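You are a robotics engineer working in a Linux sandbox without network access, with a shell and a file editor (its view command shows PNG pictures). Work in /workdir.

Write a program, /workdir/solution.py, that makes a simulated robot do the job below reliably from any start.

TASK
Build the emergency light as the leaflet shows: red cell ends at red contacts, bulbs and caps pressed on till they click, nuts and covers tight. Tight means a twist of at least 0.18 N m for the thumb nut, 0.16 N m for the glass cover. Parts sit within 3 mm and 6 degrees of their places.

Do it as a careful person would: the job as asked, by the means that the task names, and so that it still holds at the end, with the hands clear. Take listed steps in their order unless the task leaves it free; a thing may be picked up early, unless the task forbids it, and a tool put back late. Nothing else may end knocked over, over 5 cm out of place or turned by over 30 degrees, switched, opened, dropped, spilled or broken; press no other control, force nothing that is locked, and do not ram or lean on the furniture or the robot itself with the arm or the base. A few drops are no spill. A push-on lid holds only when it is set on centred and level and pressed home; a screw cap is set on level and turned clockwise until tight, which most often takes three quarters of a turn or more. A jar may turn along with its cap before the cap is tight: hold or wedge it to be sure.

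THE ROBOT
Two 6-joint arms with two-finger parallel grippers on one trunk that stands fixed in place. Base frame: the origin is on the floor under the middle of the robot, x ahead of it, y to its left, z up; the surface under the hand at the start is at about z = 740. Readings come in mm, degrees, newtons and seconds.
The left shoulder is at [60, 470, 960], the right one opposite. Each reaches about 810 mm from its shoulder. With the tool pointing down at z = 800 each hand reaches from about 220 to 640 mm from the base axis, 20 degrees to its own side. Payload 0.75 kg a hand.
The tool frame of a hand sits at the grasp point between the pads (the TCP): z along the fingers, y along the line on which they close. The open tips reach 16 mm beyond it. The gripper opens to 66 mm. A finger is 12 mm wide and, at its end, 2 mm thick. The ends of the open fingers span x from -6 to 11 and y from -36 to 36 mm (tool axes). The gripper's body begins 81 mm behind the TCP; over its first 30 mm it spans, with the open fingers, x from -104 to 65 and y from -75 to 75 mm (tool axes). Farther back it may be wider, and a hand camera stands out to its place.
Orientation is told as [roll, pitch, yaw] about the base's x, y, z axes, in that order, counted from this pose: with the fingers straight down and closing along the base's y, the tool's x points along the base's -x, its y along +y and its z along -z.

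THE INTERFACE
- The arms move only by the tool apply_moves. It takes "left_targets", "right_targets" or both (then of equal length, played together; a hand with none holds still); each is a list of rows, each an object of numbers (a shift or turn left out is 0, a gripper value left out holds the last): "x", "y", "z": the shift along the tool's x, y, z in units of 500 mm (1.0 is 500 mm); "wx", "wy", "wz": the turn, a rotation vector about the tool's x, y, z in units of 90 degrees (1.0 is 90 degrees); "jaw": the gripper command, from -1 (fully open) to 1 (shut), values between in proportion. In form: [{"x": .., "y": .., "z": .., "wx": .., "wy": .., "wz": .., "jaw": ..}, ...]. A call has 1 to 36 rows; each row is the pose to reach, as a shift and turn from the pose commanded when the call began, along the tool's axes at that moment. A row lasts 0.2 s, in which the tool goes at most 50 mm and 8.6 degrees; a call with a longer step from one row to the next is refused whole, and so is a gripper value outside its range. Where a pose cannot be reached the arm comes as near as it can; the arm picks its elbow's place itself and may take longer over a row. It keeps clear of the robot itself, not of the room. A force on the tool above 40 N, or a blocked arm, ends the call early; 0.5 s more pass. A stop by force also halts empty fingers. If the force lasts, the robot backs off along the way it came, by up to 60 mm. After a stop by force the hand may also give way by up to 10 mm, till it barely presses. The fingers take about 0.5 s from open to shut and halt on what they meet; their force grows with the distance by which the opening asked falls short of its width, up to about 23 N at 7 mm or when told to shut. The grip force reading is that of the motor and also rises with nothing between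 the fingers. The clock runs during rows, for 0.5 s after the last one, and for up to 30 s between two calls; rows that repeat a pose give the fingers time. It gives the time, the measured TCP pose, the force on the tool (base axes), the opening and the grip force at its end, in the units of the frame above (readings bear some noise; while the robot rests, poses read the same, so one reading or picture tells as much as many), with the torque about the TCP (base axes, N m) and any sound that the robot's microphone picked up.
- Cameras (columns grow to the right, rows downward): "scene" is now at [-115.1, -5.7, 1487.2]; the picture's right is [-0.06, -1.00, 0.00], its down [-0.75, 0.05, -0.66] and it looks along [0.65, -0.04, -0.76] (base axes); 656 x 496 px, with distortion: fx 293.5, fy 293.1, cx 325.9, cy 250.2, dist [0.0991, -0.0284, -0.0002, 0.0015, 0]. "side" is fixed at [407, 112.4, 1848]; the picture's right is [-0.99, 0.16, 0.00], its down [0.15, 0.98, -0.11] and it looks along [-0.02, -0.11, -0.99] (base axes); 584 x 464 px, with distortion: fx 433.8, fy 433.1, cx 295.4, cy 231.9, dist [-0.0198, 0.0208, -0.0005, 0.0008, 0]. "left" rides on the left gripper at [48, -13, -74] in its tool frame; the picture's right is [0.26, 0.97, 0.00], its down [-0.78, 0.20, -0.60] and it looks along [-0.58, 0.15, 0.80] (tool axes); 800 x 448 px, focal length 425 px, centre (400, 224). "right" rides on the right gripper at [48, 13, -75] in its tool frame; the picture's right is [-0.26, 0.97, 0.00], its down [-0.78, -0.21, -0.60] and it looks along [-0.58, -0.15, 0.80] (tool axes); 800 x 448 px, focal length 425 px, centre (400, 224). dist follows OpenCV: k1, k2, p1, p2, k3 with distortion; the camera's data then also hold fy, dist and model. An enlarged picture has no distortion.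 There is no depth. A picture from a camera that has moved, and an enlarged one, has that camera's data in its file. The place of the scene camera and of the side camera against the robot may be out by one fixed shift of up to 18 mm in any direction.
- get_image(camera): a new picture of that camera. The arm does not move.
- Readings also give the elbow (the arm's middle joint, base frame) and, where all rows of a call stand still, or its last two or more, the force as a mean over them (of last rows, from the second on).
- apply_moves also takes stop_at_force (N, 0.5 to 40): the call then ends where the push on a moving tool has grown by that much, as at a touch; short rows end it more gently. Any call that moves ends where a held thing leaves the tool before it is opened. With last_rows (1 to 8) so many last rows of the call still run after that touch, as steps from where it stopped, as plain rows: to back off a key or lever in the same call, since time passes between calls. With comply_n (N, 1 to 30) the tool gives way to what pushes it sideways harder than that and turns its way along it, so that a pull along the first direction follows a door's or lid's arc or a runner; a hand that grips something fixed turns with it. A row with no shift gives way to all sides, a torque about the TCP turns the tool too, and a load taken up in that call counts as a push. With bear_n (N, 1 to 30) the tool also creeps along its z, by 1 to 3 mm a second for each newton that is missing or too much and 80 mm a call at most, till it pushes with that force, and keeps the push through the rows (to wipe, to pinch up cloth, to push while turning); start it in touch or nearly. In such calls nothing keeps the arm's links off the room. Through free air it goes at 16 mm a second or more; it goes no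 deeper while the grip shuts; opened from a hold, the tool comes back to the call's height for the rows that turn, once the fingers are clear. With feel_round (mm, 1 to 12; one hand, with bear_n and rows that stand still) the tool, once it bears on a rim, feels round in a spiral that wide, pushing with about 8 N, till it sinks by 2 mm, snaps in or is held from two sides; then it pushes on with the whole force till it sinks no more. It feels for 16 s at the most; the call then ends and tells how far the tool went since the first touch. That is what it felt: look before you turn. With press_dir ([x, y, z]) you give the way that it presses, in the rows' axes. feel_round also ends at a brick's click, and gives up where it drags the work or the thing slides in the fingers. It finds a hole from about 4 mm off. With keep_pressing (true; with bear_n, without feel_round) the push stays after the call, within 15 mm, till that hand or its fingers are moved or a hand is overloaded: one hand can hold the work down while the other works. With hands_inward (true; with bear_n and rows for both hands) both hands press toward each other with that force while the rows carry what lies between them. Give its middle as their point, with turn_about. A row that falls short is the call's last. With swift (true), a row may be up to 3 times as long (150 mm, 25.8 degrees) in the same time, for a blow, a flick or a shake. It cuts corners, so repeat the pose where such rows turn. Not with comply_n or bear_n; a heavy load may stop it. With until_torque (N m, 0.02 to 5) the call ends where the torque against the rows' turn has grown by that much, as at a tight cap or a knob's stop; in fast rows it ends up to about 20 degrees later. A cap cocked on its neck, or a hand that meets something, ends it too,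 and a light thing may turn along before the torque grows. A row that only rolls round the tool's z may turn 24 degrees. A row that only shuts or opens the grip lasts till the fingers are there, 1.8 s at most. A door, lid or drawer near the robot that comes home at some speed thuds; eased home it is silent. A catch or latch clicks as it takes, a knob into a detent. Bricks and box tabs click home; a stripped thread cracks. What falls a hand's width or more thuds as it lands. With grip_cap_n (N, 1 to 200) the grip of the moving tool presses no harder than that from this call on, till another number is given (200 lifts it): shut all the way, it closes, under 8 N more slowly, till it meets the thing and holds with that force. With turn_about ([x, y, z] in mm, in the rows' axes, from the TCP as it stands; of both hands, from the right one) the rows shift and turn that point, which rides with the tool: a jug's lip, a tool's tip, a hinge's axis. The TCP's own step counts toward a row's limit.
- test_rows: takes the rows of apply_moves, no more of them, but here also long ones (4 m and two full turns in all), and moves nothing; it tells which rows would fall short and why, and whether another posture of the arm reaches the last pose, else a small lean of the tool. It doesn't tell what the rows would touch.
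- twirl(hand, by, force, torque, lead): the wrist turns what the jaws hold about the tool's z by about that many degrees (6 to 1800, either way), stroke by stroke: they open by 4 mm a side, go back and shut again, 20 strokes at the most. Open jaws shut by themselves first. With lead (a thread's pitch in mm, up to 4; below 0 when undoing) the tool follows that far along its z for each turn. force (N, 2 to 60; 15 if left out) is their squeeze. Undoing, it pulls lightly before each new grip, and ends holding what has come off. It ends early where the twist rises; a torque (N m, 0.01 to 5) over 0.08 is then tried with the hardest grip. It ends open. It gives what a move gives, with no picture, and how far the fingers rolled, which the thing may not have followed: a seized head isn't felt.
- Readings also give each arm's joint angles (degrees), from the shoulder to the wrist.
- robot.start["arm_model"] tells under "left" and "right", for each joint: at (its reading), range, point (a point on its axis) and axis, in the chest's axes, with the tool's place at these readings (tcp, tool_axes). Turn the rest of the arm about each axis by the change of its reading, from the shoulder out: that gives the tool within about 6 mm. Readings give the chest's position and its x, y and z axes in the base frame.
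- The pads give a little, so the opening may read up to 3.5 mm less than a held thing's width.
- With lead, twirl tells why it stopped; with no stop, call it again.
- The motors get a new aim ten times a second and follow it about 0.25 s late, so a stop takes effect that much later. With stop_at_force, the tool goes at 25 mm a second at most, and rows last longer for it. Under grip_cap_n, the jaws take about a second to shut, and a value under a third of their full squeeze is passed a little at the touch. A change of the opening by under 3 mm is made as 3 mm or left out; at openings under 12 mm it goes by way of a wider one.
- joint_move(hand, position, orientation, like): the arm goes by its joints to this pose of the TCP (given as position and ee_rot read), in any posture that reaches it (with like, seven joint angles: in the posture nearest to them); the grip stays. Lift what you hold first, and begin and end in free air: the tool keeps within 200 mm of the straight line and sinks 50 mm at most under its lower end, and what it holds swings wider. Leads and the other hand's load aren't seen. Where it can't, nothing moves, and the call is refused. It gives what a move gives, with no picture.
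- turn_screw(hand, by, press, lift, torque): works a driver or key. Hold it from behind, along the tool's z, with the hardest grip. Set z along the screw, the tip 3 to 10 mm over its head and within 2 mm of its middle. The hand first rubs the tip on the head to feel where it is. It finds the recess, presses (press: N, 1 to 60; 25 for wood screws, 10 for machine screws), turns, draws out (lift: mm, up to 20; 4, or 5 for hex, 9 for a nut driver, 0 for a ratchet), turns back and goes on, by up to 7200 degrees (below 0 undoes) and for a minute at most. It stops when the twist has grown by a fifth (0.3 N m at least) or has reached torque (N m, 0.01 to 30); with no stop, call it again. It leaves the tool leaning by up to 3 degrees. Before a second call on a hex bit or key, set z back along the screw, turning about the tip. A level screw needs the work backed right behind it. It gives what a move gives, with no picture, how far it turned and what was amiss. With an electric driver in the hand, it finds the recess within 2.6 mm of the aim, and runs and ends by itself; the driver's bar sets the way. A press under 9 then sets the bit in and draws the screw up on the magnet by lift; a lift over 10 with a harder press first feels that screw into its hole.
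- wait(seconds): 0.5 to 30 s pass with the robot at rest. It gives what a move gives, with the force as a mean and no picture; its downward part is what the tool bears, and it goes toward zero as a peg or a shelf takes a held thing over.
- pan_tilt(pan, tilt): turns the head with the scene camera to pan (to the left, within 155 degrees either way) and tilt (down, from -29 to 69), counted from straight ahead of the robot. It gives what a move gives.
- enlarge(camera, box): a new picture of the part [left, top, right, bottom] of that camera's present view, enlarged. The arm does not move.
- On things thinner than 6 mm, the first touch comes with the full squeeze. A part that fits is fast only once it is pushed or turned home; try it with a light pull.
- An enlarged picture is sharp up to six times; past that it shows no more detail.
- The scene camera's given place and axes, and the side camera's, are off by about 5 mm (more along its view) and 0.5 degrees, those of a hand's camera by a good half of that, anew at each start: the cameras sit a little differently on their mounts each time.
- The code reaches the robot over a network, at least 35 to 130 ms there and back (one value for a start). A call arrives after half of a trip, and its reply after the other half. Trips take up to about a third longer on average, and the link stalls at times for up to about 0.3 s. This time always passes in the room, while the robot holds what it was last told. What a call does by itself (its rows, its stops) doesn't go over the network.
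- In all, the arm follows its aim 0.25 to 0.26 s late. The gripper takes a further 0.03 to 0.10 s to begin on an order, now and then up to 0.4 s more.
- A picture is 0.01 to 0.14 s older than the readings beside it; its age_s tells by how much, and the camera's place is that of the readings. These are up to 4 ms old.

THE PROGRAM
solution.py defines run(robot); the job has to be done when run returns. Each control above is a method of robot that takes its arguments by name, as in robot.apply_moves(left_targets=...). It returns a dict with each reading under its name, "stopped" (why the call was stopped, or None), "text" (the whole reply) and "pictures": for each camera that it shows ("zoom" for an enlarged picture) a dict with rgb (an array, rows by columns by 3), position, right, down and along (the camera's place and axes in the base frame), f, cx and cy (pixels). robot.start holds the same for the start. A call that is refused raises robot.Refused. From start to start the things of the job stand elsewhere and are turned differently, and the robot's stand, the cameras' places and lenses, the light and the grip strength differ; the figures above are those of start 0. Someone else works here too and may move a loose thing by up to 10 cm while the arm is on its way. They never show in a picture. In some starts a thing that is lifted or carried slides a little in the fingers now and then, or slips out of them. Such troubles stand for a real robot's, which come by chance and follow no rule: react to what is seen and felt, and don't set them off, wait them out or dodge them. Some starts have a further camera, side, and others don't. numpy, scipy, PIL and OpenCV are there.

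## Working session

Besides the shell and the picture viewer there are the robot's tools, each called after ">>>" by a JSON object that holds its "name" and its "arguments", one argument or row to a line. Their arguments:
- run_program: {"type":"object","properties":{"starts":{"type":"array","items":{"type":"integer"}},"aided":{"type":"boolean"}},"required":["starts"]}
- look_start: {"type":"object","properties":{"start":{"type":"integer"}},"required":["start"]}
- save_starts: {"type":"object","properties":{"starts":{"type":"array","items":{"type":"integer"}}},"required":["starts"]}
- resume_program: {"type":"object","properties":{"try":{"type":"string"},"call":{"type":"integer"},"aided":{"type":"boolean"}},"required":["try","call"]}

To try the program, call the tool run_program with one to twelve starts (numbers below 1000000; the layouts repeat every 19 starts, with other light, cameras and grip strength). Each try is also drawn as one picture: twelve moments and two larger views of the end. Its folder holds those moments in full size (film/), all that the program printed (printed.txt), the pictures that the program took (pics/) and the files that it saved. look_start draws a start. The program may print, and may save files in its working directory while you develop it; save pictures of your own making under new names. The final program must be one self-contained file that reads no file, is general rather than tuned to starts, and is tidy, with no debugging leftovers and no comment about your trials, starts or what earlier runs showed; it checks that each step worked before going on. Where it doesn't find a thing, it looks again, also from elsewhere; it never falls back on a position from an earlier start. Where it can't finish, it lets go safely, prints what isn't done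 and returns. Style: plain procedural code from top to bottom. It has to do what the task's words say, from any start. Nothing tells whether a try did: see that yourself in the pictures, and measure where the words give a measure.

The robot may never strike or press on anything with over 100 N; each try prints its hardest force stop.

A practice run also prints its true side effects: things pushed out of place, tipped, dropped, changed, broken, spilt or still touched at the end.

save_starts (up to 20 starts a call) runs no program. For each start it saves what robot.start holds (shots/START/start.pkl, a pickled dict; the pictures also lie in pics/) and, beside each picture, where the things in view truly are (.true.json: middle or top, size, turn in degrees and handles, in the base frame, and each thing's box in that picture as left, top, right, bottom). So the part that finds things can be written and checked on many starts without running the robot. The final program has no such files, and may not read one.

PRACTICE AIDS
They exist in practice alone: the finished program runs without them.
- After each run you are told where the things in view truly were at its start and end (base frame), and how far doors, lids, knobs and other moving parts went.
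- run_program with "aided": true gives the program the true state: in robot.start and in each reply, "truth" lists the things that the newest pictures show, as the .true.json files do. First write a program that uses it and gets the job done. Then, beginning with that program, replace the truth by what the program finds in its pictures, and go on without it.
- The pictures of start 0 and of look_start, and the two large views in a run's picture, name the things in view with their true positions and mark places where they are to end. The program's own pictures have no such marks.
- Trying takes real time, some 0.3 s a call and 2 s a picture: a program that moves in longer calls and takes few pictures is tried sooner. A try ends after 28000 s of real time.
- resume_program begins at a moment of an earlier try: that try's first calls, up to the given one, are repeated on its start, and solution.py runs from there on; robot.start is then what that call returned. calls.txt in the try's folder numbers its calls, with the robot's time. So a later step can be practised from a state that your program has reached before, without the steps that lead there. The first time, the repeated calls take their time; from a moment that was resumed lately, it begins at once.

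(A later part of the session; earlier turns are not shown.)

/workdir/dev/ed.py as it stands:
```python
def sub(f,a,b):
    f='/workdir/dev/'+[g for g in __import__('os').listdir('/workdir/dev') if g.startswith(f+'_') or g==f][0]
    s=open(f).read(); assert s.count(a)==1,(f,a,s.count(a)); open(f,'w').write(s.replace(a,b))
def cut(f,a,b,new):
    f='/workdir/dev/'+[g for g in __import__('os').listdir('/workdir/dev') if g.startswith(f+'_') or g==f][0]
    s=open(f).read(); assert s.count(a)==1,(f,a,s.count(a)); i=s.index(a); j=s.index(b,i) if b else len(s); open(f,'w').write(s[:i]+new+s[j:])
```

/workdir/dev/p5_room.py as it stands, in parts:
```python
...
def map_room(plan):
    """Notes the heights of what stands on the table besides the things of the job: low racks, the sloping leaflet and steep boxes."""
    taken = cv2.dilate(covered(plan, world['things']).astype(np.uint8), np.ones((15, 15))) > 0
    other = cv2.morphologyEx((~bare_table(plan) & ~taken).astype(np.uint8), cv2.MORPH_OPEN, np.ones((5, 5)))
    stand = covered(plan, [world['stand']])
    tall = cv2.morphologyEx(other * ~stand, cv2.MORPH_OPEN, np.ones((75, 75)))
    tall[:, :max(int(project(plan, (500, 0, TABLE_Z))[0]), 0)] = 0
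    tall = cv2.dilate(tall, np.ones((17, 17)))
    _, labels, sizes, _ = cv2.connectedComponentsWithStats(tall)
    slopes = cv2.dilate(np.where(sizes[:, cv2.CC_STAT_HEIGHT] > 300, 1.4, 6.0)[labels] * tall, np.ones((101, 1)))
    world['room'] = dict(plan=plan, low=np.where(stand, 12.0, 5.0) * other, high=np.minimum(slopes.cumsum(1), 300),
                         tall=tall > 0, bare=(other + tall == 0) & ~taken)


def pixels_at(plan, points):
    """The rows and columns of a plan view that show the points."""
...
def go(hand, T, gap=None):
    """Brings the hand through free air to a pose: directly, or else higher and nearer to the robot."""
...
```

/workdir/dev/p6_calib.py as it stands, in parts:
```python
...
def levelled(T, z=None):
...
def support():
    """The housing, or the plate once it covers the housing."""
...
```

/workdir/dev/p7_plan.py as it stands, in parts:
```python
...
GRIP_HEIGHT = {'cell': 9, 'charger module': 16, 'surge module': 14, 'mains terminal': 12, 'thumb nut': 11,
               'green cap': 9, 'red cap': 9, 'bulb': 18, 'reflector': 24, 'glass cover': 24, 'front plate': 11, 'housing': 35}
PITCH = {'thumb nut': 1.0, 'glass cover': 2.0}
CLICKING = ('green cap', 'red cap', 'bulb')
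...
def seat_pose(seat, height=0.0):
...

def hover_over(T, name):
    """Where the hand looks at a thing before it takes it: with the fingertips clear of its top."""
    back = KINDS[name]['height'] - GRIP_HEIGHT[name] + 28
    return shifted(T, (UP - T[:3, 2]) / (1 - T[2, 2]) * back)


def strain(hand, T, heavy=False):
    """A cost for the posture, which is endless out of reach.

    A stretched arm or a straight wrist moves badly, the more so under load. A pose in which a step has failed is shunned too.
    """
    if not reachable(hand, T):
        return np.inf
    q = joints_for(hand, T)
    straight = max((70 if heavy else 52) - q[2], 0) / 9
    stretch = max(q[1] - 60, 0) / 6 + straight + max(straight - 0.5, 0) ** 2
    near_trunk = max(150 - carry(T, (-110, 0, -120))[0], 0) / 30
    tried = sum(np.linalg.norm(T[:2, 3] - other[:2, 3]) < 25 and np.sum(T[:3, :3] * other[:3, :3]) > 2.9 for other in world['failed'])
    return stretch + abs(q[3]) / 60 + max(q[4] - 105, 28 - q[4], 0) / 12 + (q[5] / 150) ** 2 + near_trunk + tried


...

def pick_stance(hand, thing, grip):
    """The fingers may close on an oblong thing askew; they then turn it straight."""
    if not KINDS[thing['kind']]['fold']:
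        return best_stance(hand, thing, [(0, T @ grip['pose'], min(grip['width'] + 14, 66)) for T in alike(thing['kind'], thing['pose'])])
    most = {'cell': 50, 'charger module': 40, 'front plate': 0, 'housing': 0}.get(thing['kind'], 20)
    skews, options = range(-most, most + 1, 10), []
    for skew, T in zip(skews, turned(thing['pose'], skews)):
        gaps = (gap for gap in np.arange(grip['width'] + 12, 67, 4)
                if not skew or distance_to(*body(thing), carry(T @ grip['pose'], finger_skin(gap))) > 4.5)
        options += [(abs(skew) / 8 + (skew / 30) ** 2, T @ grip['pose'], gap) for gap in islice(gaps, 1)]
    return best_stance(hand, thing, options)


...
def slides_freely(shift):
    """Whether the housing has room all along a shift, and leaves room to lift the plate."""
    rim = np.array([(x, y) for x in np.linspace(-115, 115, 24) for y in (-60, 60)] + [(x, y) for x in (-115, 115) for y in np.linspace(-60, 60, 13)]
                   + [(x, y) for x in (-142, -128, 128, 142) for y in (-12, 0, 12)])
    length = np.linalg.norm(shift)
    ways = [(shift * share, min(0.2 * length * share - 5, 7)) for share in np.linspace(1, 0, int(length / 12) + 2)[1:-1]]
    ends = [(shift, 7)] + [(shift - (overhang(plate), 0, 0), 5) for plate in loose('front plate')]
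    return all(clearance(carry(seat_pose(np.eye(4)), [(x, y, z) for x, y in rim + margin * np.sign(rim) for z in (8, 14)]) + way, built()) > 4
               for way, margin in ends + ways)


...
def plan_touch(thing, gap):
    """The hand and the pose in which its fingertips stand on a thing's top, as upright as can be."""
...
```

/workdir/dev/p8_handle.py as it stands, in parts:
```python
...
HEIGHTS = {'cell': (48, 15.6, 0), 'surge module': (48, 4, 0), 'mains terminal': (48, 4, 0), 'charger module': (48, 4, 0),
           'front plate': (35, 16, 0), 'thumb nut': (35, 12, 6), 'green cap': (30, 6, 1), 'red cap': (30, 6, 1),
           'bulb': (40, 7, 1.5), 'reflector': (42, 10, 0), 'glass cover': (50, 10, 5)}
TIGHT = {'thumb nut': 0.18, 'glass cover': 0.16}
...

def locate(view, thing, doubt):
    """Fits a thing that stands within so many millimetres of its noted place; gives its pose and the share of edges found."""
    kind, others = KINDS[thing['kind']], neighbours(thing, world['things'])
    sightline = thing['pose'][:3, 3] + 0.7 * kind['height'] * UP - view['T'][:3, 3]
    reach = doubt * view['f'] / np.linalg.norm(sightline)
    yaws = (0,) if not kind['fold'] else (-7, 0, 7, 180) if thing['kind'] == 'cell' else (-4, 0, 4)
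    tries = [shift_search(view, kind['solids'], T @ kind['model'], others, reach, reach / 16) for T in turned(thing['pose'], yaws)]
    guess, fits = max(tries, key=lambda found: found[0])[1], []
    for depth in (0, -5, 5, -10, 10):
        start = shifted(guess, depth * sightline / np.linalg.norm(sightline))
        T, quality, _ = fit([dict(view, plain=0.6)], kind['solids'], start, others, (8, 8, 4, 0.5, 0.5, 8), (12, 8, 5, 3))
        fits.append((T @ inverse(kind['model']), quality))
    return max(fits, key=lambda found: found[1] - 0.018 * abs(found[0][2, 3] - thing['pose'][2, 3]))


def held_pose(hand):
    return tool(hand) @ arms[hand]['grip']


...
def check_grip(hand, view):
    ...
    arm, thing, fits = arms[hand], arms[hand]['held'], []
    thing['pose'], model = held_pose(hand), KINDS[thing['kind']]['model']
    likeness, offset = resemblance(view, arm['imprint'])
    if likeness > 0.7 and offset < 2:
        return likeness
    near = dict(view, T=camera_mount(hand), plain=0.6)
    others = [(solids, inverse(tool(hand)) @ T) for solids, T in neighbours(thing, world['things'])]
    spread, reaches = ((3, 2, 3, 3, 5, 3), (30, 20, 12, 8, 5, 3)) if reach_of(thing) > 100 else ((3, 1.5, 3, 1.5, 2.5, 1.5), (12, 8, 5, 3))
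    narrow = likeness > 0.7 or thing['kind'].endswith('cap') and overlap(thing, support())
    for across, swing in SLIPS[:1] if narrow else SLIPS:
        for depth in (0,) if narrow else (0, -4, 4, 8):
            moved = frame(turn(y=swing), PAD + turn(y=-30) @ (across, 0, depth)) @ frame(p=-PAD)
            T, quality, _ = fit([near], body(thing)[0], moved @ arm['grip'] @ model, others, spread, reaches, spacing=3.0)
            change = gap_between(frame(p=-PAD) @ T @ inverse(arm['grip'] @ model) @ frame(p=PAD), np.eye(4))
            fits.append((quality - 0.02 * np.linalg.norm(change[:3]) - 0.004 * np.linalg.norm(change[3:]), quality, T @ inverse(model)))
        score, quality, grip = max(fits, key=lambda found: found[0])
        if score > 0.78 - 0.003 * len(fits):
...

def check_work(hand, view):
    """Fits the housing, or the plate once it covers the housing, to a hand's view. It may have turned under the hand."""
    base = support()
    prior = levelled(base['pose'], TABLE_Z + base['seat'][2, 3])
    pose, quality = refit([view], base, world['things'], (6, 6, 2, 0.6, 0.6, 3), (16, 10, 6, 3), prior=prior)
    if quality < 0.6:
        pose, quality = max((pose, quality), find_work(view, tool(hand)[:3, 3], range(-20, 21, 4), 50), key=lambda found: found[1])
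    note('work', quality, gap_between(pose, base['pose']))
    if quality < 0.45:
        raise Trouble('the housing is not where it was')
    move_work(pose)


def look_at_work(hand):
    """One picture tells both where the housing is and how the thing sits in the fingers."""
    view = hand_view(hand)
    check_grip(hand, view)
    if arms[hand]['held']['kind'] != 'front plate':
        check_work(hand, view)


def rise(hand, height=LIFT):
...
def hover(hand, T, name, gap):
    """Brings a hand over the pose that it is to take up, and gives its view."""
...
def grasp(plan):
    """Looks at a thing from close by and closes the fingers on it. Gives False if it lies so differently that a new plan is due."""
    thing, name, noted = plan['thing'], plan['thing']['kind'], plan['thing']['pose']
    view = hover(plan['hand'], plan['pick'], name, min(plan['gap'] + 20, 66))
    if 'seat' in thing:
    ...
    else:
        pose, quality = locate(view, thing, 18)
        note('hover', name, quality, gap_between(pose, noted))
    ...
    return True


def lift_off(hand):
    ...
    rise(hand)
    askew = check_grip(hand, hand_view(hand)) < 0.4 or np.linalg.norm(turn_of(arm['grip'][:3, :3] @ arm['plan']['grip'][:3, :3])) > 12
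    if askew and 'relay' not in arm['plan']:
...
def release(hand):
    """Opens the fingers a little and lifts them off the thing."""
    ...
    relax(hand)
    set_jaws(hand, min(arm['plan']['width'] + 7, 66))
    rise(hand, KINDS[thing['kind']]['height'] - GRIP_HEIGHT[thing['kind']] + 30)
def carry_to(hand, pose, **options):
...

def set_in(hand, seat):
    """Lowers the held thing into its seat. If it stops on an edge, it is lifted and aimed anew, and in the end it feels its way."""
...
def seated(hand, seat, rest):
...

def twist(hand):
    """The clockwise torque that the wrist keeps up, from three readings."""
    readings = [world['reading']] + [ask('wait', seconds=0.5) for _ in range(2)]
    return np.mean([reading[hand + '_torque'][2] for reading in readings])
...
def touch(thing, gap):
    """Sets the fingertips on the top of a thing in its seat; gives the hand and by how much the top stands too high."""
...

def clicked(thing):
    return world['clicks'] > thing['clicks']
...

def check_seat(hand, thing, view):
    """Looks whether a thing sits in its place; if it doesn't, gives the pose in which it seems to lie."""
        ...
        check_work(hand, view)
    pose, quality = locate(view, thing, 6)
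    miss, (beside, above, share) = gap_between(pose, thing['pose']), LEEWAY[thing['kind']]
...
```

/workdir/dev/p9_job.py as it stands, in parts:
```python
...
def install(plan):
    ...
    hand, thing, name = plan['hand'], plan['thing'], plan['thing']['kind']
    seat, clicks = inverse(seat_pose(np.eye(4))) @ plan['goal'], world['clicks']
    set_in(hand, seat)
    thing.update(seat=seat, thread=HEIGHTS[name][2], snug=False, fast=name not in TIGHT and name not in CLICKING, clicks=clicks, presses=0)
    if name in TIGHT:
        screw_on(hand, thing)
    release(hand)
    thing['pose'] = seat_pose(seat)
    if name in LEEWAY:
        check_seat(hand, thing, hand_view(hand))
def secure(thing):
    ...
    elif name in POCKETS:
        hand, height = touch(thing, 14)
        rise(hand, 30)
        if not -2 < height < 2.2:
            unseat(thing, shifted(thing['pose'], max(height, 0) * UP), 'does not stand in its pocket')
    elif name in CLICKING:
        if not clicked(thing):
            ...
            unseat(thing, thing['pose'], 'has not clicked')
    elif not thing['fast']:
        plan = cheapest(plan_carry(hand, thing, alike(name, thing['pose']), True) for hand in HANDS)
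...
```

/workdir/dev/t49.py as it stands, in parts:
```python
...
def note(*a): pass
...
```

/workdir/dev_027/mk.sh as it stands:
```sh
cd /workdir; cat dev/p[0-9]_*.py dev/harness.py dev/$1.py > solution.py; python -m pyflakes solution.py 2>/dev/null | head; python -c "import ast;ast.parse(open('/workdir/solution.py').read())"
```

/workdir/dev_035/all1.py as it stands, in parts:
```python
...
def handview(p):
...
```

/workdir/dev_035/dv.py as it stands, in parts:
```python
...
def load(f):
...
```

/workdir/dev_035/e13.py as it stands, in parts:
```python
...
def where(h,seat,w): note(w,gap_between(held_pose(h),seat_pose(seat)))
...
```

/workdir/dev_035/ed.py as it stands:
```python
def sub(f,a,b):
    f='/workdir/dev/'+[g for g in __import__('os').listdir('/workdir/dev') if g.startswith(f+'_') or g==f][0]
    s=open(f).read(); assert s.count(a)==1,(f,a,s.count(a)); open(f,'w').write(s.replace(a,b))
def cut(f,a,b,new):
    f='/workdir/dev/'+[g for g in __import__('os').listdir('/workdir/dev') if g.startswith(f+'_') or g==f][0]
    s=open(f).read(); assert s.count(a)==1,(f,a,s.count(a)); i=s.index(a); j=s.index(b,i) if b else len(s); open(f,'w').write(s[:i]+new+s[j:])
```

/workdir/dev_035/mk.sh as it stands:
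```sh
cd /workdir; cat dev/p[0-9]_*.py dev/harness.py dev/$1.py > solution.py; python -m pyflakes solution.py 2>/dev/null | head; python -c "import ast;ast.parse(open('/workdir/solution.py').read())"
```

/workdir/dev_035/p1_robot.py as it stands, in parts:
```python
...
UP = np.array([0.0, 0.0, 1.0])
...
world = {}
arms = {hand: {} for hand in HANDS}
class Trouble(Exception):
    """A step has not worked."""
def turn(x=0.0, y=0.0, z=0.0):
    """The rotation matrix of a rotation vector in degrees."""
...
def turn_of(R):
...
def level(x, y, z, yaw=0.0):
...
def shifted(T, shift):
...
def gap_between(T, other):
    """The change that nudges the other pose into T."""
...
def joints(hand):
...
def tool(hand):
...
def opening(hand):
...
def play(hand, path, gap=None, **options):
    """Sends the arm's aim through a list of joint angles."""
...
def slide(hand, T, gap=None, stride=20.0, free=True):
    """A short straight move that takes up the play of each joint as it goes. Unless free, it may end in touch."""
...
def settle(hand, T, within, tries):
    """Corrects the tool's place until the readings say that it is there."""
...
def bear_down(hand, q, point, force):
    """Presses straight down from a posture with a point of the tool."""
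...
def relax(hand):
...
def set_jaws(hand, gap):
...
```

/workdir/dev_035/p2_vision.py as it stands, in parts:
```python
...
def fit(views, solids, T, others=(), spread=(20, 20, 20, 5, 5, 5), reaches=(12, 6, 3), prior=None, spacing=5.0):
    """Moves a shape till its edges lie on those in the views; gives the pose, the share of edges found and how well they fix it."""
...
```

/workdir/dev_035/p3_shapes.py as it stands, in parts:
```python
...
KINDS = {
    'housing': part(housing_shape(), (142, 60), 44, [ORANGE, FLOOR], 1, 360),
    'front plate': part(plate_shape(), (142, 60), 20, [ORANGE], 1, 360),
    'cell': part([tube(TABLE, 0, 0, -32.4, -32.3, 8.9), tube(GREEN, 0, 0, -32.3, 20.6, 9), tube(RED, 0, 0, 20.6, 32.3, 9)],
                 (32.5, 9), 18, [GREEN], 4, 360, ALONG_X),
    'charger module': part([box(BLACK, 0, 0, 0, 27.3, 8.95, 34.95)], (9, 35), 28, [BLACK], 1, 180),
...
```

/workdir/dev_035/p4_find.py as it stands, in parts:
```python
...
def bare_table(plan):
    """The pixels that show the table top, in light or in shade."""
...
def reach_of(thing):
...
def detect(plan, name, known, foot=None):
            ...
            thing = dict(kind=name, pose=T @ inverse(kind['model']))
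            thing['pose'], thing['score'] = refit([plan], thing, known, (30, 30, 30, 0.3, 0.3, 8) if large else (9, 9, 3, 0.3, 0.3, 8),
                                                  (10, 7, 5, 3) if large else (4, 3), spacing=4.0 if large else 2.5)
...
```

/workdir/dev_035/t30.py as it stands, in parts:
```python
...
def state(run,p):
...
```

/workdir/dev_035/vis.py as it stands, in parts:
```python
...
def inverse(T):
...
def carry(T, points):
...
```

View /workdir/v.png

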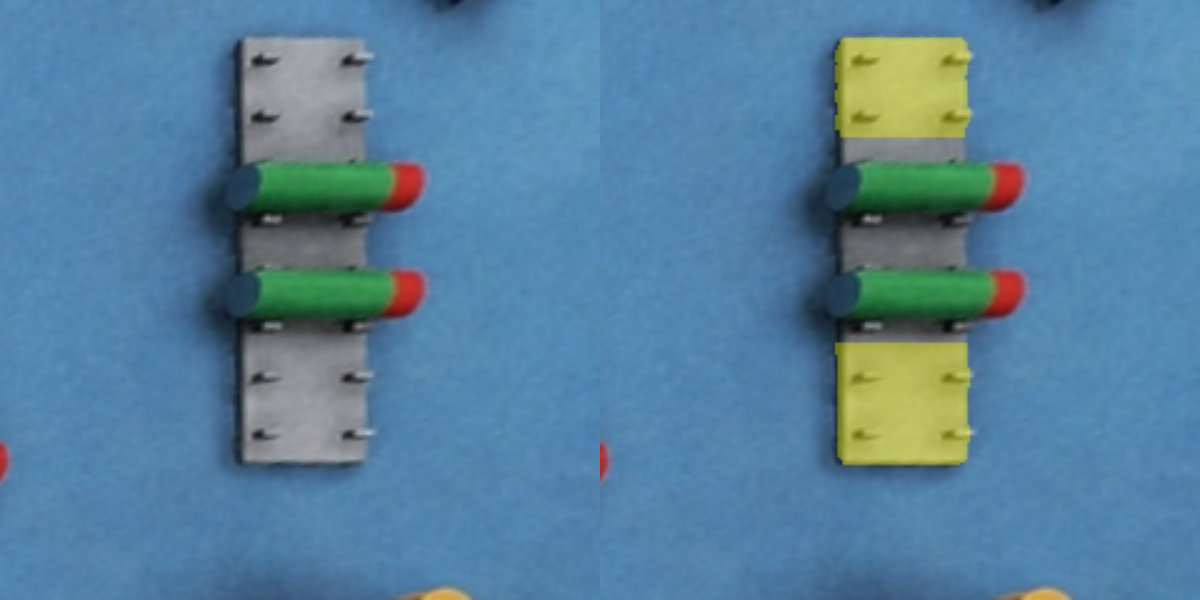

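```bash
cd /workdir; export OMP_NUM_THREADS=1; rm -rf dev_036; cp -r dev dev_036; cat > /tmp/e.py <<'E'
exec(open('/workdir/dev/ed.py').read())
# rack
sub('p5',"""    world['room'] = dict(plan=plan, low=np.where(stand, 12.0, 5.0) * other, high=np.minimum(slopes.cumsum(1), 300),
                         tall=tall > 0, bare=(other + tall == 0) & ~taken)
""","""    world['room'] = dict(plan=plan, low=np.where(stand, 12.0, 1.5) * other, high=np.minimum(slopes.cumsum(1), 300),
                         tall=tall > 0, bare=(other + tall == 0) & ~taken, table=bare_table(plan))
""")
sub('p7',"for z in (8, 14)]","for z in (5, 14)]")
sub('p7','''def pick_stance(hand, thing, grip):
    """The fingers may close on an oblong thing askew; they then turn it straight."""
''','''def penned(thing):
    """Whether something else than bare table lies beside a thing, as when a cell is between the pegs of its rack."""
    room, across = world['room'], KINDS[thing['kind']]['half'][1] + 12
    return room['table'][pixels_at(room['plan'], carry(thing['pose'], [(x, y, 0) for x in (-8, 0, 8) for y in (-across, across)]))].mean() < 0.4


def pick_stance(hand, thing, grip):
    """The fingers may close on an oblong thing askew; they then turn it straight, if it is free to turn."""
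''')
sub('p7',"    skews, options = range(-most, most + 1, 10), []\n","    skews, weight, options = range(-most, most + 1, 10), 1 + 3 * penned(thing), []\n")
sub('p7',"options += [(abs(skew) / 8 + (skew / 30) ** 2, T @","options += [(weight * (abs(skew) / 8 + (skew / 30) ** 2), T @")
sub('p8',"set_jaws(hand, min(arm['plan']['width'] + 7, 66))","set_jaws(hand, min(max(arm['plan']['width'], opening(hand)) + 7, 66))")
# heights
sub('p4',"(30, 30, 30, 0.3, 0.3, 8) if large else (9, 9, 3, 0.3, 0.3, 8)","(30, 30, 30, 0.3, 0.3, 8) if large else (9, 9, 0.5, 0.3, 0.3, 8)")
cut('p8','def locate(view, thing, doubt):','    kind, others','''def locate(view, thing, doubt, rise):
    """Fits a thing that stands so many millimetres beside and above its noted place, at most; gives its pose and the share of edges found."""
''')
cut('p8','    for depth in (0, -5, 5, -10, 10):','\n\ndef held_pose','''    for depth in (0, -0.5, 0.5, -1, 1):
        start = shifted(guess, depth * rise * sightline / np.linalg.norm(sightline))
        T, quality, _ = fit([dict(view, plain=0.6)], kind['solids'], start, others, (8, 8, 0.4 * rise, 0.5, 0.5, 8), (12, 8, 5, 3))
        fits.append((T @ inverse(kind['model']), quality))
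    return max(fits, key=lambda found: found[1] - 0.18 * abs(found[0][2, 3] - thing['pose'][2, 3]) / rise)
''')
sub('p8',"locate(view, thing, 6)","locate(view, thing, 6, 10)")
sub('p8',"locate(view, thing, 18)","locate(view, thing, 18, 10 if 'astray' in thing or name in ('cell', 'front plate') else 2.5)")
E
python /tmp/e.py; cat > dev/t54.py <<'E'
exec(open('/workdir/dev/t30.py').read().split("if __name__")[0])
import re
out={}
for run in sorted(sum((glob.glob(f'/workdir/runs/{r}_start*') for r in sys.argv[1:]),[])):
    for l in open(run+'/notes.txt'):
        if ' hover ' not in l: continue
        n=int(l.split()[0]); kind=' '.join(l.split('[')[0].split()[3:-1])
        if kind in ('front plate',): continue
        p=load(f'{run}/p{n:04d}.pkl'); state(run.split('/')[-1],p); v=handview(p); world['things']=p['things']; h=p['cam']
        c=[t for t in p['things'] if t['kind']==kind and 'seat' not in t]
        th=min(c,key=lambda t:np.linalg.norm(t['pose'][:2,3]-carry(tool(h),(0,0,45))[:2]))
        if 'astray' in th: continue
        P0,q0=locate(v,th,18,10)
        z=740+(4 if kind=='cell' and th['pose'][2,3]>0 and not bare_table(world['room']['plan'])[pixels_at(world['room']['plan'],carry(th['pose'],[(x,y,0) for x in (-8,0,8) for y in (-21,21)]))].mean()>=.4 else 0)
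        th['pose']=levelled(th['pose'],z)
        P1,q1=locate(v,th,18,2.5)
        out.setdefault(kind+('R' if z>740 else ''),[]).append((P0[2,3]-z,q0,P1[2,3]-z,q1))
        if abs(P0[2,3]-z)>3.5 or abs(q0-q1)>.08 or abs(P1[2,3]-z)>2.5: print(run[-11:],n,kind,z,'old %.1f %.2f new %.1f %.2f'%(P0[2,3]-z,q0,P1[2,3]-z,q1),gap_between(P1,P0)[[0,1,5]])
for k,v in out.items():
    v=np.array(v); v=v[v[:,1]>.5]; print(k,len(v),v.mean(0),v.std(0),v[:,3].min())
E
python dev/t54.py 036
```

```text
036_start34 70 cell 740 old -4.4 0.95 new 0.2 0.80 [-1.06 -0.73 -0.09]
036_start34 254 charger module 740 old 3.9 0.91 new -0.0 0.84 [ 0.06  2.92 -0.01]
036_start35 130 cell 744 old -3.8 0.97 new -0.1 0.97 [-1.9   1.03 -0.2 ]
036_start36 556 bulb 740 old -2.1 0.86 new -0.5 0.74 [-0.56 -0.12  0.43]
036_start37 110 cell 740 old -2.4 0.96 new -0.2 0.83 [-0.21  0.51  0.11]
036_start41 156 surge module 740 old -4.7 0.91 new -2.5 0.91 [0.11 0.73 0.02]
036_start42 187 mains terminal 740 old 3.0 0.92 new 0.3 0.79 [ 0.44  0.34 -0.14]
036_start44 128 cell 740 old -3.4 0.97 new -0.1 0.79 [-0.67  1.41 -0.34]
036_start44 143 cell 740 old -3.9 0.93 new 0.2 0.81 [-0.92 -0.76 -0.09]
036_start44 719 glass cover 740 old -3.3 0.91 new -0.3 0.80 [-3.33 -1.03  5.04]
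036_start44 794 glass cover 740 old -4.4 0.88 new -2.0 0.68 [-4.25 -0.13  4.07]
036_start45 69 cell 740 old -3.2 0.95 new -0.4 0.83 [-0.42  0.46  0.37]
036_start45 147 cell 740 old -3.8 0.94 new -0.0 0.80 [ 0.47 -1.59 -0.2 ]
036_start46 174 surge module 740 old 3.6 0.83 new 2.6 0.91 [ 0.02  0.2  -0.1 ]
036_start46 588 bulb 740 old 0.1 0.84 new -1.1 0.93 [-0.22 -0.25 -0.  ]
036_start47 190 surge module 740 old 1.7 0.77 new 0.2 0.91 [ 1.34 -0.45  0.64]
036_start47 437 thumb nut 740 old 0.9 0.76 new 1.3 0.88 [-0.37 -0.29 -0.  ]
036_start48 86 cell 740 old -3.0 0.97 new -0.4 0.84 [-0.96 -0.11  0.12]
036_start48 227 charger module 740 old -11.8 0.89 new 0.1 0.65 [-0.51 -8.65  0.  ]
cell 28 [-1.02  0.94 -0.39  0.9 ] [2.07 0.04 0.58 0.07] 0.782608695652174
cellR 23 [-1.31  0.96 -0.09  0.95] [1.08 0.02 0.2  0.03] 0.8482758620689655
surge module 13 [0.5  0.86 0.25 0.89] [1.88 0.06 1.13 0.05] 0.7954545454545454
mains terminal 12 [1.69 0.91 0.64 0.89] [1.02 0.04 0.51 0.06] 0.7624309392265194
charger module 14 [-0.5   0.91  0.03  0.89] [3.29 0.07 0.1  0.1 ] 0.6534653465346535
thumb nut 29 [0.57 0.84 0.07 0.85] [0.83 0.05 0.31 0.06] 0.6818181818181818
green cap 15 [-0.    0.9   0.02  0.89] [1.01 0.03 0.11 0.02] 0.8461538461538461
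red cap 12 [0.69 0.92 0.23 0.93] [0.53 0.01 0.34 0.01] 0.8857142857142857
bulb 23 [-0.27  0.85 -0.07  0.84] [1.04 0.02 0.52 0.04] 0.7387387387387387
reflector 26 [0.41 0.84 0.23 0.85] [0.89 0.03 0.5  0.03] 0.7648902821316614
glass cover 35 [0.17 0.9  0.38 0.89] [1.35 0.04 0.71 0.05] 0.6785714285714286
```

```bash
cd /workdir; for a in "44 712 740" "44 790 812" "41 151 172" "46 170 195" "36 550 575" "42 183 205"; do set -- $a; echo == $1; awk -v a=$2 -v b=$3 '$1>=a && $1<=b' runs/036_start$1/notes.txt | grep '=====\|hover\|in hand\| in \|closed' | cut -d' ' -f1,3- | cut -c1-140; done
```

```text
== 44
712 in 0 [-0.2 -0.2 14.3 0.2 0.2 -0.0] [-0.3 0.0 0.0 -0.2 -0.1 -0.2] [4.3 -2.2 8.4]
716 ===== glass cover right relay 5.78 24.00 [600.9 -128.2] [300.0 0.0] [63.5 36.1 97.3 -1.8 21.4 8.3]
719 hover glass cover 0.91 [-2.1 -3.4 -2.9 -0.0 0.0 0.0]
724 closed 56.20 57.00 [-0.2 0.2 -1.5 -0.2 0.2 -0.2] 32.70
726 in hand 0.92 [0.3 -0.3 -0.8 -0.2 -1.6 0.1] 56.20 4 0.00 0
733 ===== glass cover left  0.12 0.00 [302.8 0.9] [441.1 135.3] [39.8 39.7 75.9 3.5 65.8 0.3]
737 hover glass cover 0.92 [1.3 -0.1 1.7 -0.1 0.1 -0.0]
== 44
791 ===== glass cover right relay 10.07 40.00 [703.6 -203.9] [300.0 -0.0] [77.0 57.1 60.8 -36.8 77.8 122.6]
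794 hover glass cover 0.91 [-3.4 -5.6 -4.1 -0.0 -0.0 0.0]
798 closed 55.30 57.00 [-0.4 0.5 -1.3 0.2 -0.0 0.1] 32.70
800 in hand 0.81 [1.0 -0.3 -1.3 -0.2 -1.1 0.1] 55.30 8 0.00 0
803 in hand 0.77 [2.0 0.1 1.8 0.1 2.3 -0.0] 55.30 28 0.57 12
808 ===== glass cover left  0.12 0.00 [302.9 -2.0] [460.8 256.5] [26.5 30.8 92.4 3.5 58.3 0.1]
== 41
151 ===== surge module left  9.82 32.00 [533.5 221.5] [423.9 -63.7] [64.0 64.7 43.1 -30.9 57.7 -108.0]
156 hover surge module 0.91 [-1.6 -4.4 -4.6 0.0 0.0 -1.4]
159 closed 20.90 22 [0.2 0.5 0.0 -0.2 0.1 -0.0] 31.70
161 in hand 0.81 [2.9 0.5 0.8 0.1 8.9 0.2] 20.90 24 0.00 0
170 in 0 [0.3 -0.7 6.9 -0.3 0.0 -0.0] [0.1 -1.5 -0.9 -0.3 0.1 -0.2] [-5.7 10.1 3.7]
== 46
170 ===== surge module left  4.78 24.00 [362.0 220.6] [428.7 -43.6] [60.4 58.0 53.5 -22.3 52.4 -128.7]
174 hover surge module 0.85 [-2.4 -1.0 3.4 -0.0 -0.0 2.0]
179 closed 20.70 22 [-0.1 -0.2 -1.5 0.2 0.0 0.1] 32.90
181 in hand 0.93 [-1.2 -0.2 1.0 -0.0 0.3 -0.0] 20.70 4 0.00 0
188 in 0 [0.9 -0.6 8.5 -0.1 0.2 -0.2] [0.9 -0.3 1.4 -0.3 -0.3 0.0] [-1.6 0.0 9.8]
== 36
553 ===== bulb right relay 6.22 16.00 [593.0 -127.9] [300.0 10.0] [63.0 41.2 86.4 1.4 36.0 3.6]
556 hover bulb 0.86 [-0.2 -2.8 -1.9 0.0 -0.0 -0.0]
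561 closed 28.50 30 [0.9 -0.1 -0.0 -0.2 0.1 -0.0] 32.90
563 in hand 0.81 [-1.5 -0.2 0.7 -0.2 1.0 0.0] 28.50 8 0.00 0
572 ===== bulb left  1.22 0.00 [300.5 8.8] [441.0 154.0] [39.7 38.2 80.3 -0.6 61.8 0.2]
== 42
183 ===== mains terminal left  5.31 24.00 [266.4 442.9] [430.4 -13.9] [60.5 58.8 52.2 -25.8 59.4 -103.5]
187 hover mains terminal 0.92 [0.6 0.7 3.0 -0.0 0.0 -1.3]
190 closed 20.80 22 [-1.2 0.9 -0.4 0.1 0.4 -0.1] 33.60
192 in hand 0.92 [-0.5 -0.1 1.1 0.1 0.0 -0.1] 20.80 4 0.00 0
201 in 0 [-0.2 0.9 6.9 0.0 0.1 0.1] [2.1 -3.2 5.6 -0.8 -0.4 0.0] [-10.4 18.2 7.9]
204 in 1 [-0.4 0.7 7.7 0.2 0.0 0.1] [-0.0 -0.4 0.9 0.1 -0.1 0.2] [-9.2 17.5 7.5]
```

```bash
cd /workdir; export OMP_NUM_THREADS=1; cat > /tmp/e.py <<'E'
exec(open('/workdir/dev/ed.py').read())
sub('p8',"locate(view, thing, 18, 10 if 'astray' in thing or name in ('cell', 'front plate') else 2.5)","locate(view, thing, 18, 10 if 'astray' in thing or name in ('cell', 'front plate', 'glass cover') else 4)")
cut('p7','def hover_over(T, name):','\n\ndef strain','''def hover_over(T, name):
    """Where the hand looks at a thing before it takes it: with the fingertips clear of its top, and both its ends in view."""
    back, aside = KINDS[name]['height'] - GRIP_HEIGHT[name] + 28, np.clip(max(KINDS[name]['half']) - 20, 0, 15)
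    return shifted(T, (UP - T[:3, 2]) / (1 - T[2, 2]) * back + T[:3, 0] * (aside, aside, 0))
''')
cut('p8','def set_in(hand, seat):','\n\ndef twist','''def seated(hand, seat):
    miss = gap_between(held_pose(hand), seat_pose(seat, HEIGHTS[arms[hand]['held']['kind']][2]))
    return miss[2] < 2.2 and np.linalg.norm(miss[:2]) < 5


def press_home(hand, clicks):
    """Presses the held cap or bulb down, harder each time, till there is one more click than so many; tells whether it came."""
    q, start = joints(hand), tool(hand)
    for force in (7, 12, 17, 22)[:4 if arms[hand]['held']['kind'] == 'bulb' else 3]:
        if world['clicks'] == clicks and np.linalg.norm(gap_between(tool(hand), start)[:3]) < 5:
            bear_down(hand, q, arms[hand]['grip'][:3, 3], force)
            note('press', force, gap_between(tool(hand), start)[:3], np.array(world['reading'][hand + '_wrist_force']), world['clicks'] > clicks)
    return world['clicks'] > clicks


def set_in(hand, seat):
    """Lowers the held thing into its seat. If it stops on an edge, it is lifted and aimed anew, a little farther aside each time.

    A thing that cannot slip off a narrow peg also feels its way.
    """
    name, clicks = arms[hand]['held']['kind'], world['clicks']
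    clear, entry, rest = HEIGHTS[name]
    go(hand, seat_pose(seat, clear) @ inverse(arms[hand]['grip']))
    look_at_work(hand)
    settle(hand, seat_pose(seat, clear - 5) @ inverse(arms[hand]['grip']), 4.0, 1)
    carry_to(hand, seat_pose(seat, entry + 5))
    for attempt in range(12):
        look_at_work(hand)
        aim = seat @ level(0, 0, 0, 137.5 * attempt) @ level(0.7 * max(attempt - 1, 0) ** 0.5, 0, 0, -137.5 * attempt)
        settle(hand, seat_pose(aim, entry + 3) @ inverse(arms[hand]['grip']), 1.7 if attempt == 0 else 1.0, 2)
        before = gap_between(held_pose(hand), seat_pose(seat))
        carry_to(hand, seat_pose(aim, rest - 2.5), stride=5, free=False)
        note('in', attempt, before, gap_between(held_pose(hand), seat_pose(seat)), np.array(world['reading'][hand + '_wrist_force']))
        if attempt % 3 == 2 and reach_of(arms[hand]['held']) > 14 and not seated(hand, seat):
            play(hand, [arms[hand]['aim']] * 3, bear_n=6, feel_round=4, press_dir=(-tool(hand)[2, :3]).tolist())
            note('felt', gap_between(held_pose(hand), seat_pose(seat)))
        if world['clicks'] > clicks and name in CLICKING or seated(hand, seat) and (name not in CLICKING or press_home(hand, clicks)):
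            return
        relax(hand)
        carry_to(hand, seat_pose(seat, max(entry, gap_between(held_pose(hand), seat_pose(seat))[2]) + 5))
    raise Trouble(f'the {name} does not go into its place')
''')
cut('p8','def clicked(thing):','def check_seat','')
sub('p8','''    if arms[hand]['held']['kind'] != 'front plate':
        check_work(hand, view)
''','''    if swing_of(hand) > (7 if arms[hand]['held']['kind'] in PITCH else 20):
        raise Trouble(f"the {arms[hand]['held']['kind']} has turned in the fingers")
    if arms[hand]['held']['kind'] != 'front plate':
        check_work(hand, view)
''')
sub('p8','''def check_work(hand, view):''','''def swing_of(hand):
    """By how many degrees the held thing has turned in the fingers."""
    return np.linalg.norm(turn_of(arms[hand]['grip'][:3, :3] @ arms[hand]['plan']['grip'][:3, :3]))


def check_work(hand, view):''')
sub('p8',"np.linalg.norm(turn_of(arm['grip'][:3, :3] @ arm['plan']['grip'][:3, :3])) > 12","swing_of(hand) > (7 if arm['held']['kind'] in PITCH else 12)")
cut('p9','    seat, clicks = inverse','    if name in TIGHT:','''    seat = inverse(seat_pose(np.eye(4))) @ plan['goal']
    set_in(hand, seat)
    thing.update(seat=seat, thread=HEIGHTS[name][2], snug=False, fast=name not in TIGHT)
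''')
cut('p9','    elif name in CLICKING:',"    elif not thing['fast']:",'')
E
python /tmp/e.py; grep -n "def touch" -B12 -A20 dev/p8_handle.py; grep -n "def plan_touch" -B10 -A16 dev/p7_plan.py
```

```text
329-    if not thing['snug']:
330-        del thing['seat']
331-    raise Trouble(f'the {name} does not get tight')
332-
333-
334-def unseat(thing, pose, why):
335-    """Notes that a thing has missed its seat, so that it is taken up again."""
336-    del thing['seat']
337-    thing.update(pose=levelled(pose), astray=True, relayed=False)
338-    raise Trouble(f"the {thing['kind']} {why}")
339-
340-
341:def touch(thing, gap):
342-    """Sets the fingertips on the top of a thing in its seat; gives the hand and by how much the top stands too high."""
343-    hand, T = plan_touch(thing, gap)
344-    on_thing = inverse(thing['pose']) @ T
345-    check_work(hand, hover(hand, T, thing['kind'], 50))
346-    T = thing['pose'] @ on_thing
347-    slide(hand, shifted(T, 14 * UP), gap)
348-    slide(hand, shifted(T, 7 * UP), gap)
349-    settle(hand, shifted(T, 6 * UP), 1.3, 3)
350-    slide(hand, shifted(T, -2.5 * UP), stride=4, free=False)
351-    note('touch', hand, np.degrees(np.arccos(-T[2, 2])), gap_between(tool(hand), T), np.array(world['reading'][hand + '_wrist_force']))
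352-    return hand, tool(hand)[2, 3] - T[2, 3]
353-
354-
355-def check_seat(hand, thing, view):
356-    """Looks whether a thing sits in its place; if it doesn't, gives the pose in which it seems to lie."""
357-    if thing is not support():
358-        check_work(hand, view)
359-    pose, quality = locate(view, thing, 6, 10)
360-    miss, (beside, above, share) = gap_between(pose, thing['pose']), LEEWAY[thing['kind']]
361-    note('seen', thing['kind'], quality, miss)
233-
234-def fingertip(R):
235-    """The point of the fingertips that bears on a top when the tool is turned like this."""
236-    return np.array([2.6 - np.clip(42 * R[2, 0], -5.9, 5.9), 0, 16])
237-
238-
239-def top_of(kind):
240-    return min(kind['solids'][:, 4].max(), kind['height'] + 1)
241-
242-
243:def plan_touch(thing, gap):
244-    """The hand and the pose in which its fingertips stand on a thing's top, as upright as can be."""
245-    kind = KINDS[thing['kind']]
246-    top, yaws = thing['pose'][:3, 3] + top_of(kind) * UP, range(0, 360, 90 if kind['fold'] else 15)
247-    attitudes = [(tilt, attitude(heading(thing['pose']) + yaw, tilt)) for tilt in range(-40, 41, 8) for yaw in yaws]
248-    options = [(abs(tilt) * (0.1 if kind['fold'] else 0.4), frame(R, top - R @ fingertip(R)), gap) for tilt, R in attitudes]
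249-    stances = [(*best_stance(hand, thing, options), hand) for hand in HANDS]
250-    _, T, _, hand = min(stances, key=lambda stance: stance[0] + np.linalg.norm(tool(stance[3])[:3, 3] - top) / 800)
251-    if T is None:
252-        raise Trouble(f"no hand reaches the top of the {thing['kind']}")
253-    return hand, T
```

```bash
cd /workdir; export OMP_NUM_THREADS=1; cat > /tmp/e.py <<'E'
exec(open('/workdir/dev/ed.py').read())
cut('p8','def touch(thing, gap):','def check_seat','''def gauge(thing):
    """Sets the fingertips on the top of a thing in its seat; gives by how much the top stands too high."""
    hand, T = plan_touch(thing, 14)
    on_thing = inverse(thing['pose']) @ T
    check_work(hand, hover(hand, T, thing['kind'], 50))
    T = thing['pose'] @ on_thing
    slide(hand, shifted(T, 14 * UP), 14)
    slide(hand, shifted(T, 7 * UP))
    settle(hand, shifted(T, 6 * UP), 1.3, 3)
    slide(hand, shifted(T, -2.5 * UP), stride=4, free=False)
    note('touch', hand, np.degrees(np.arccos(-T[2, 2])), gap_between(tool(hand), T), np.array(world['reading'][hand + '_wrist_force']))
    height = tool(hand)[2, 3] - T[2, 3]
    rise(hand, 30)
    return height


''')
sub('p9','''        hand, height = touch(thing, 14)
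        rise(hand, 30)
''','''        height = gauge(thing)
''')
sub('p7',"(abs(tilt) * (0.1 if kind['fold'] else 0.4), frame","(abs(tilt) / 10, frame")
sub('p9','''            release(hand)
            if 'seat' in thing:
''','''            seated_still = 'seat' in thing and (opening(hand) > 10 or thing is support())
            release(hand)
            if seated_still:
''')
sub('p8',"narrow = likeness > 0.7 or","narrow = likeness > 0.7 or")
E
python /tmp/e.py; sh dev/mk.sh full; grep -n "seated_still" -B8 -A10 dev/p9_job.py | head -50
```

```text
80-def free_hands():
81-    """Puts back what a hand still holds and lifts the hands clear."""
82-    for hand in HANDS:
83-        arm, thing = arms[hand], arms[hand]['held']
84-        if thing and 'seat' not in thing and holding(hand):
85-            rise(hand)
86-            set_down(hand, arm['origin'])
87-        elif thing:
88:            seated_still = 'seat' in thing and (opening(hand) > 10 or thing is support())
89-            release(hand)
90:            if seated_still:
91-                move_work(levelled(support()['pose'], TABLE_Z + support()['seat'][2, 3]))
92-            else:
93-                forget(thing)
94-        elif tool(hand)[2, 3] < 880:
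95-            rise(hand)
96-
97-
98-def unsure(name):
99-    return [thing for thing in things_of(name) if 'seat' in thing and not thing.get('sure')]
100-
```

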